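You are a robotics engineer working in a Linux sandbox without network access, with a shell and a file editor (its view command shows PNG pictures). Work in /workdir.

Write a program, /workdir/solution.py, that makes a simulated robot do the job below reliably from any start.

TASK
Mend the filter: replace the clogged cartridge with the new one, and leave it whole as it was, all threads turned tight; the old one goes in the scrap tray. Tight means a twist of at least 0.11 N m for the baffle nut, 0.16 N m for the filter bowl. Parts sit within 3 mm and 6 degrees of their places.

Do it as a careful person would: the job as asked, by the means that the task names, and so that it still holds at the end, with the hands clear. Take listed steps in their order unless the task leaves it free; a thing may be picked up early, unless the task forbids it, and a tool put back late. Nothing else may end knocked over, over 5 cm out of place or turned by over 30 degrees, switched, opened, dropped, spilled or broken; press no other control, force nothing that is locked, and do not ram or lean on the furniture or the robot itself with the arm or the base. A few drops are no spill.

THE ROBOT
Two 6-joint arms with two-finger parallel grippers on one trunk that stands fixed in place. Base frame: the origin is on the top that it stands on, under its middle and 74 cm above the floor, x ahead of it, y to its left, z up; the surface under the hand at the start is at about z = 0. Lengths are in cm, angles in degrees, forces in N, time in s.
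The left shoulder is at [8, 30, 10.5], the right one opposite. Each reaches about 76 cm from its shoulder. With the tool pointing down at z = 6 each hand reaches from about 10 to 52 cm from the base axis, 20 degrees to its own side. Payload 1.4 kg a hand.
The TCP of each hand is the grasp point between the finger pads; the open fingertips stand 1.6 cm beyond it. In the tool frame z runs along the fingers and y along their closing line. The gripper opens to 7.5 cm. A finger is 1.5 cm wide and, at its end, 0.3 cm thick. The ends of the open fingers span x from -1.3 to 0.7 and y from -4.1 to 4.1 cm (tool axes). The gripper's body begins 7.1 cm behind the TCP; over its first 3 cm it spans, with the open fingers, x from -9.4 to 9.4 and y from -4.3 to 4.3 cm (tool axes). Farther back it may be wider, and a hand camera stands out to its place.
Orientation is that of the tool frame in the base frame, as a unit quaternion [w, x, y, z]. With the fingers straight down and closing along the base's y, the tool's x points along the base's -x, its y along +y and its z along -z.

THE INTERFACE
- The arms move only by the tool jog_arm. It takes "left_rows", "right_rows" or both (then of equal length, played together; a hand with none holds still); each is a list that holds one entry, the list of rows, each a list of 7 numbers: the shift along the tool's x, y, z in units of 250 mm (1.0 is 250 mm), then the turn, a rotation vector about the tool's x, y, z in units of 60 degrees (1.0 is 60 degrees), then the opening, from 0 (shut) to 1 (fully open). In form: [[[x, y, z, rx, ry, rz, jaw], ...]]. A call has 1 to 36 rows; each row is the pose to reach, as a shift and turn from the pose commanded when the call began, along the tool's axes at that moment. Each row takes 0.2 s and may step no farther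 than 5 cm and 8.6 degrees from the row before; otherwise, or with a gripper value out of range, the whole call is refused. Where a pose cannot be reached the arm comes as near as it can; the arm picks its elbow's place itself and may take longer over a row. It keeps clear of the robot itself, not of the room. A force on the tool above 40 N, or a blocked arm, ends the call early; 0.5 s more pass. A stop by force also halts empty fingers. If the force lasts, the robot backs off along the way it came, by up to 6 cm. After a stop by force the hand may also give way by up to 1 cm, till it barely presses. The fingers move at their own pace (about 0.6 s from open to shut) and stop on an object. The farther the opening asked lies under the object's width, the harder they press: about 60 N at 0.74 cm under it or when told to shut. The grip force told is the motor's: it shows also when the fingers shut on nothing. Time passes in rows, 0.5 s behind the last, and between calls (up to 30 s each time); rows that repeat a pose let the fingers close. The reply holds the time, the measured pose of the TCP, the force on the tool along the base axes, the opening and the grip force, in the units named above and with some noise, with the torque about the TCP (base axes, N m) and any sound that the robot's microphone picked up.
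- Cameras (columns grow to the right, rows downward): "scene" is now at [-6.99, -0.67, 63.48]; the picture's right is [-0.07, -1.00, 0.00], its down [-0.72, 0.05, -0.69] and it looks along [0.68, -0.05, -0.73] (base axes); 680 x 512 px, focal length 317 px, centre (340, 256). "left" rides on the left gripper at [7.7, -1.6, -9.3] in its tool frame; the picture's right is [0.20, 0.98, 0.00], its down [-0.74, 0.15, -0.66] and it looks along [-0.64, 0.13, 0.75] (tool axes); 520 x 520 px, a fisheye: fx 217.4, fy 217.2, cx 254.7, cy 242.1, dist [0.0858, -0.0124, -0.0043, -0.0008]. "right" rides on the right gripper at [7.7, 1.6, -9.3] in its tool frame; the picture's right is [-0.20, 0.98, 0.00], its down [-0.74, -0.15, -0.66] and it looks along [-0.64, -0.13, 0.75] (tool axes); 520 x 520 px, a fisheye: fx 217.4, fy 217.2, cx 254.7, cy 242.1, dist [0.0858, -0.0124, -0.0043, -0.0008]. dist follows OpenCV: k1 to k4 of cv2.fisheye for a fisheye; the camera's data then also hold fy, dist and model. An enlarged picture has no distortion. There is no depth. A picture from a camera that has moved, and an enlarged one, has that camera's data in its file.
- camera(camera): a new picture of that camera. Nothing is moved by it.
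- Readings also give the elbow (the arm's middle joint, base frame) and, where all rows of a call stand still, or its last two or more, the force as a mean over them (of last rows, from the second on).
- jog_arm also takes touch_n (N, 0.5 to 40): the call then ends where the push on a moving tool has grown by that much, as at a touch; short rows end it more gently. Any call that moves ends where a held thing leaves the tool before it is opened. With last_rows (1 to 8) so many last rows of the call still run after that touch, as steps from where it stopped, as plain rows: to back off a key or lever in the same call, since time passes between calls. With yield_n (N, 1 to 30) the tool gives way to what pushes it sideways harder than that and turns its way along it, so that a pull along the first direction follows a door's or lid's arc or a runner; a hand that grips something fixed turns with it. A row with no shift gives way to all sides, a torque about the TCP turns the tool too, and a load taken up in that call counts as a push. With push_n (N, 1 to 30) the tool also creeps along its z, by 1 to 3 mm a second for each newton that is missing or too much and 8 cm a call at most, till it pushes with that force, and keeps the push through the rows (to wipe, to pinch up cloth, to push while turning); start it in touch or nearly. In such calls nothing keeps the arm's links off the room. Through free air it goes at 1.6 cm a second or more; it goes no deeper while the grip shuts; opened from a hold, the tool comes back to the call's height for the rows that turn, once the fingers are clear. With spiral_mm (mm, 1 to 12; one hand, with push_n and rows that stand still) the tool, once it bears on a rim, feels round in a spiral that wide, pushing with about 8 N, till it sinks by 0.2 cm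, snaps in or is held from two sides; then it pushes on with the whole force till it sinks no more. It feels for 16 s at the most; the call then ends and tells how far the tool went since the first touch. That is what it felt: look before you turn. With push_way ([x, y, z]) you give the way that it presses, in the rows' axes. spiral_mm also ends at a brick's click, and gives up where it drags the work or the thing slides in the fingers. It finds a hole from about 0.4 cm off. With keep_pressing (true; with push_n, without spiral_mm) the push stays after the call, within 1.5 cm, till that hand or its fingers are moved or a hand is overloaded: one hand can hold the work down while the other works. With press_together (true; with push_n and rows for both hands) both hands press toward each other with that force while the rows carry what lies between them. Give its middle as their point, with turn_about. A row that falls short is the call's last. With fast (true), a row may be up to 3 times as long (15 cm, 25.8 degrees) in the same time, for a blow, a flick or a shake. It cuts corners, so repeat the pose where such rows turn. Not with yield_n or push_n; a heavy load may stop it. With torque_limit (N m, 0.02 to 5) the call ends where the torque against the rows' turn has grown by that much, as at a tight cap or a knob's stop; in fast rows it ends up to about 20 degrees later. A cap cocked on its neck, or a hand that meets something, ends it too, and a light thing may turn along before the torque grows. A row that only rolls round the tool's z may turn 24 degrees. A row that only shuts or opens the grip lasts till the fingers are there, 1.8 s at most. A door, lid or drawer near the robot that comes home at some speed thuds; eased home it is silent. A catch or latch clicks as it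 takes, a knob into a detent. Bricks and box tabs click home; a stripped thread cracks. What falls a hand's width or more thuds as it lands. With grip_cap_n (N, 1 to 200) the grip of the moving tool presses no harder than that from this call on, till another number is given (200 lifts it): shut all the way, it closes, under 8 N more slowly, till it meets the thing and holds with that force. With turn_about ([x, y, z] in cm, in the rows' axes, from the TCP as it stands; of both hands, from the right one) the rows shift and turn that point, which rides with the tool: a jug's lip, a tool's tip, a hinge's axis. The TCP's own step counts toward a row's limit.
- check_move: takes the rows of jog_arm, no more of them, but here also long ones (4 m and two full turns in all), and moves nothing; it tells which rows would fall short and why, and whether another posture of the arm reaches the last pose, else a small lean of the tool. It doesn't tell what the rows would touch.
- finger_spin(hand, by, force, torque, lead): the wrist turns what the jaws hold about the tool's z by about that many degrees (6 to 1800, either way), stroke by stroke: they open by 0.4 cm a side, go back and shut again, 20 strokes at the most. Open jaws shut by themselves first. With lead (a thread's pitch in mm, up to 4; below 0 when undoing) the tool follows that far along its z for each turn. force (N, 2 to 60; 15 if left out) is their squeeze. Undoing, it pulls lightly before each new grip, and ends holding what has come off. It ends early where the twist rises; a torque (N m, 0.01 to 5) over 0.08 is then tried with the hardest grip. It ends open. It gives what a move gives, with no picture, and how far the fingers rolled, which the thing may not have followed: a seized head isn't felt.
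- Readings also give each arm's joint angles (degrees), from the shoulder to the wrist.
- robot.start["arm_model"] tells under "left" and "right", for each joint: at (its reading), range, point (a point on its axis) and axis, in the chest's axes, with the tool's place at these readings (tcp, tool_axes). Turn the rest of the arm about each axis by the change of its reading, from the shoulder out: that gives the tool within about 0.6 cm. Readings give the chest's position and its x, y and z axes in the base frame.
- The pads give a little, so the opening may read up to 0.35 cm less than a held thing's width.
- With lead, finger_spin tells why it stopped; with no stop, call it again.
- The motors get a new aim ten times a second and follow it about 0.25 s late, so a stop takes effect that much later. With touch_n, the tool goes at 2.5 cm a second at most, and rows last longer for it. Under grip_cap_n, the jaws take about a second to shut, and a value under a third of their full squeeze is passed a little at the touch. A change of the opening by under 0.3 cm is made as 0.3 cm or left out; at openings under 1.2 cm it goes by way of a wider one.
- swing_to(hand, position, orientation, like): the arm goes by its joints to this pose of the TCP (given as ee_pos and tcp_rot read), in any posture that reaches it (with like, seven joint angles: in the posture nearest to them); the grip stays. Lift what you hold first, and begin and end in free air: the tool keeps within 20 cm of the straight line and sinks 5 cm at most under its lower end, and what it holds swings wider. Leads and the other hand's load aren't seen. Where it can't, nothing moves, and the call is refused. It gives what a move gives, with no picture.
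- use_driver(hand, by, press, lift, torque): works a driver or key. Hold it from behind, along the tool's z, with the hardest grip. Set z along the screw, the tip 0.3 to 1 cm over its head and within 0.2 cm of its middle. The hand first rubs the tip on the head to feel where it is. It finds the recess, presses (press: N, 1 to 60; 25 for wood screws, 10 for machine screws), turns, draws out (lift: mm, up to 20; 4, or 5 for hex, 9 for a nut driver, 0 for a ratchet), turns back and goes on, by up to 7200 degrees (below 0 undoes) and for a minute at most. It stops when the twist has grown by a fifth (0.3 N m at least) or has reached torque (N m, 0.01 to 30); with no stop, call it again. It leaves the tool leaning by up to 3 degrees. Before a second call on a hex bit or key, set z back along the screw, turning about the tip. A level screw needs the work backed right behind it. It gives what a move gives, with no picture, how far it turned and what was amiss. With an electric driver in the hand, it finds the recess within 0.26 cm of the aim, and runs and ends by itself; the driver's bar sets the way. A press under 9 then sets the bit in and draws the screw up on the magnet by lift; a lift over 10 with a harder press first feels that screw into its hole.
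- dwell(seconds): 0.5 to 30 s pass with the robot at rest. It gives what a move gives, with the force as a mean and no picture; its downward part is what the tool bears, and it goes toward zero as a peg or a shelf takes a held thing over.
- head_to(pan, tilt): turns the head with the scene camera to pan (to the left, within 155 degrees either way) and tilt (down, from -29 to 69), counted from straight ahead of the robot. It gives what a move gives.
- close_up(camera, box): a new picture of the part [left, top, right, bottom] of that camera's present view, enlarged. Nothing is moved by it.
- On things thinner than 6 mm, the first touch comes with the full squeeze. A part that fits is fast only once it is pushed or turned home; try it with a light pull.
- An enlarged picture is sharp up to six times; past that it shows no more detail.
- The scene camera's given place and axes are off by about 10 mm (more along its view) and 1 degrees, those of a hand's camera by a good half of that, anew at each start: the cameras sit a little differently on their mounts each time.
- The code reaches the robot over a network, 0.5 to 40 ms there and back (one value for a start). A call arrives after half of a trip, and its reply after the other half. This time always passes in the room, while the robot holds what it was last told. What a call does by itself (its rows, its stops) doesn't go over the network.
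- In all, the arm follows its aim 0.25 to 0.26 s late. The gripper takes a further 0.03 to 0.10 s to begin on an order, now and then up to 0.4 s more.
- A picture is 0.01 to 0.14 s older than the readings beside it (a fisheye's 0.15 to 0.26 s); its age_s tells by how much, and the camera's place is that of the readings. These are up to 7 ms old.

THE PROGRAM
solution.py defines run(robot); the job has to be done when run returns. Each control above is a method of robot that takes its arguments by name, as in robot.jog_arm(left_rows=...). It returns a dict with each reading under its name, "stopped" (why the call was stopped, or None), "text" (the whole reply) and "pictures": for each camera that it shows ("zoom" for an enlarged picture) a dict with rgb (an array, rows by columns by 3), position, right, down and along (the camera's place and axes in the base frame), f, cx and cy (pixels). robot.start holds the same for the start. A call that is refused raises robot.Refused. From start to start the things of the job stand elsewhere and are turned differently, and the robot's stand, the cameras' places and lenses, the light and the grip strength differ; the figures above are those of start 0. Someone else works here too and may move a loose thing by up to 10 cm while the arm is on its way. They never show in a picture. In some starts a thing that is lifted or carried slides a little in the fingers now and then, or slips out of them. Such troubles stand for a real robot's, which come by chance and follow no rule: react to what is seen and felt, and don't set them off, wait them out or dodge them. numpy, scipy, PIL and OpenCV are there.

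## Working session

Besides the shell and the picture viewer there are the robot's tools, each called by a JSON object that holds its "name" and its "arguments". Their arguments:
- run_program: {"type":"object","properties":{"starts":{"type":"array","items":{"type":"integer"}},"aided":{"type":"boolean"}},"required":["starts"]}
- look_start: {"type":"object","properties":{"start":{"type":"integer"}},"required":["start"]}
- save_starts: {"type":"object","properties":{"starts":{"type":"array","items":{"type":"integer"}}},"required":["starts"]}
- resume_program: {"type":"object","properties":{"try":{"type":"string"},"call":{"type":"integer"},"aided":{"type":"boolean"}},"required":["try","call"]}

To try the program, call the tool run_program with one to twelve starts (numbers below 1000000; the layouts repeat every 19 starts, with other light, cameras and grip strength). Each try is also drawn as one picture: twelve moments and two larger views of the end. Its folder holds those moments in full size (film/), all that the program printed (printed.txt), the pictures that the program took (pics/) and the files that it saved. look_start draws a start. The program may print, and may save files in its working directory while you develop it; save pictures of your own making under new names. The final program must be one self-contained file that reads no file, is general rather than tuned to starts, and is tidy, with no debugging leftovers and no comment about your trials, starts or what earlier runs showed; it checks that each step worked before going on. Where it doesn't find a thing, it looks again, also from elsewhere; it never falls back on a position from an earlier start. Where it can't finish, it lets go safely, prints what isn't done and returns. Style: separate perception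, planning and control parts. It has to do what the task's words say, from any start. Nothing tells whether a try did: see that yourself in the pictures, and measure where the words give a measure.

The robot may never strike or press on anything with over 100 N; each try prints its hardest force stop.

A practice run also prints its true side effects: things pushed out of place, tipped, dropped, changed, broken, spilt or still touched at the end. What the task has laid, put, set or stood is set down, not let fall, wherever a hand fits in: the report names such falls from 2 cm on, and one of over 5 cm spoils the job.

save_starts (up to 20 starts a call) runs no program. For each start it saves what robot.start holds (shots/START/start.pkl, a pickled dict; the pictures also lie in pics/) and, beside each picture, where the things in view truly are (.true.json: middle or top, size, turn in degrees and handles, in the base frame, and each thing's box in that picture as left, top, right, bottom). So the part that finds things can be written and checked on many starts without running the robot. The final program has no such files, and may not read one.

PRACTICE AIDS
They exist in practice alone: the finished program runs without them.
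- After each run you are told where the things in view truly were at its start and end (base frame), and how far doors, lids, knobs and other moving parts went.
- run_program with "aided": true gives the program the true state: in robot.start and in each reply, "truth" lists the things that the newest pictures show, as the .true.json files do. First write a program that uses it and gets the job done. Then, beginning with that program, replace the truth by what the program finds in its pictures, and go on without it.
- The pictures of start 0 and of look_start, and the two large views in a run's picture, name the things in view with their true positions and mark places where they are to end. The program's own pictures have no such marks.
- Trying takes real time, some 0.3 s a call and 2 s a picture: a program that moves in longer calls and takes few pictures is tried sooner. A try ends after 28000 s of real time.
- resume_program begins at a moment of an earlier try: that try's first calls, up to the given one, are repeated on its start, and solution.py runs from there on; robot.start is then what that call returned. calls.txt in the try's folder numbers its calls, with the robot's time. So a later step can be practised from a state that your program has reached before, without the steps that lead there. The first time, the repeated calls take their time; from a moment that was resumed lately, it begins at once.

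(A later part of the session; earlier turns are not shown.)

```bash
cd /workdir; grep -E " t5[4-9][0-9] |STEP|CONFIRM (new|scrap|clog)" runs/034_start39/log.txt | awk '/take_off clogged/{f=1} f' | sed -E 's/lag \[[^]]*\]//' | cut -c1-130 | head -40
```

```text
STEP take_off clogged cartridge t549 cpu 18 head (array([0. , 0. , 5.2]), -90.0, 0)
   l t556 24 [0.36 32.70 23.15 y-0 l28 s0]  F 1 0 1.6 Tz 0.0 w 4.64 0  
   r t563 31 [-0.02 -0.29 12.19 y57 l20 s0]  F -1 -3 -1.4 Tz -0.02 w 4.8 0  
  CONFIRM clogged cartridge [0.1  0.17 4.9 ] score 0.55 ERR [0.1  0.07 0.  ] y-90.0 t0
   r t564 1 [-0.18 -0.16 12.23 y57 l20 s-0]  F 1 1 0.3 Tz -0.01 w 4.8 0  
   r t567 9 [-0.10 -0.10 7.81 y57 l20 s-0]  F 1 1 0.8 Tz -0.04 w 4.8 0  
  CONFIRM clogged cartridge [0.21 0.14 4.9 ] score 0.43 ERR [0.21 0.04 0.  ] y-90.0 t0
   r t568 1 [-0.16 -0.15 7.60 y57 l20 s-0]  F 2 2 0.9 Tz 0.0 w 4.8 0  
   r t570 1 [-0.07 -0.08 7.77 y57 l20 s-0]  F -1 -1 -1.1 Tz 0.0 w 4.8 0  
   r t571 1 [-0.06 -0.21 7.79 y57 l20 s0]  F 0 1 -0.2 Tz -0.01 w 4.8 0  
   r t572 1 [-0.07 -0.20 7.80 y57 l20 s0]  F -0 -0 -0.7 Tz 0.01 w 4.8 0  
   r t574 1 [-0.11 -0.17 7.85 y57 l20 s0]  F -0 -0 -0.2 Tz 0.0 w 2.5 15  
   r t576 5 [-0.14 -0.19 8.76 y57 l20 s0]  F -0 -1 -1.5 Tz -0.01 w 2.5 15  IN ERR [-0.03 -0.02  0.01] y-90.0 t0
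   r t578 6 [-0.19 -0.10 13.53 y57 l20 s0]  F -1 -2 -1.3 Tz 0.0 w 2.46 12  IN ERR [ 0.02 -0.02 -0.02] y-94.0 t0
   r t582 15 [4.09 -17.66 7.65 y2 l20 s-0]  F -0 -0 -0.1 Tz 0.0 w 2.46 13  IN ERR [ 0.19 -0.35 -0.21] y-149.0 t0
  CONFIRM scrap tray [  4.44 -17.56   0.8 ] score 0.78 ERR [-0.06 -0.06  0.  ] y-90.0 t0
   r t584 1 [4.35 -17.55 7.70 y3 l20 s0]  F -2 -1 -0.9 Tz -0.01 w 2.46 12  IN ERR [ 0.15 -0.04 -0.05] y-149.0 t0
   r t586 7 [4.24 -17.61 4.54 y3 l20 s-0]  F -1 -0 0.9 Tz 0.03 w 2.46 14  IN ERR [ 0.14 -0.   -0.12] y-149.0 t0
   r t588 3 [4.17 -17.58 4.37 y3 l20 s-0]  F 0 0 0.6 Tz 0.03 w 2.46 12  IN ERR [ 0.07  0.03 -0.09] y-149.0 t0
   r t589 3 [4.21 -17.59 4.28 y3 l20 s-0]  F -0 -0 1.0 Tz -0.02 w 2.46 13  IN ERR [ 0.11  0.01 -0.07] y-149.0 t0
   r t591 3 [4.21 -17.59 4.07 y3 l20 s-0]  F -1 -1 0.2 Tz 0.01 w 2.46 13  IN ERR [ 0.11  0.02 -0.08] y-149.0 t0
   r t592 3 [4.18 -17.58 4.00 y3 l20 s-0]  F 1 0 7.4 Tz 0.03 w 2.42 13  IN ERR [ 0.09  0.02 -0.15] y-149.0 t0
   r t593 1 [4.16 -17.60 3.98 y3 l20 s-0]  F 1 1 2.5 Tz 0.01 w 4.72 0  
   r t595 3 [4.21 -17.61 7.10 y3 l20 s-0]  F 0 0 -1.3 Tz -0.02 w 4.72 0  
  CONFIRM clogged cartridge [  4.38 -17.73   1.2 ] score 0.42 ERR [ 0.08 -0.13  0.  ] y-149.0 t0
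STEP put_on new cartridge t595 cpu 19 head (array([0. , 0. , 5.2]), -90.0, 0)
  CONFIRM new cartridge [1.11 8.67 0.8 ] score 0.02 ERR [ 5.51 -7.23  0.  ] y-22.0 t0
  CONFIRM new cartridge [-4.38 15.85  0.8 ] score 0.47 ERR [ 0.02 -0.05  0.  ] y-22.0 t0
  CONFIRM new cartridge [0.12 0.13 4.9 ] score 0.58 ERR [0.12 0.03 0.  ] y1.0 t0
STEP put_on baffle nut t642 cpu 22 head (array([0. , 0. , 5.2]), -90.0, 0)
STEP put_on filter bowl t956 cpu 26 head (array([0. , 0. , 5.2]), -91.0, 0)
STEP put_on bowl guard t1140 cpu 30 head (array([0. , 0. , 5.2]), -91.0, 0)
STEP end  t1202 cpu 31 head (array([ 0. , -0.1,  5.2]), -91.0, 0)
```

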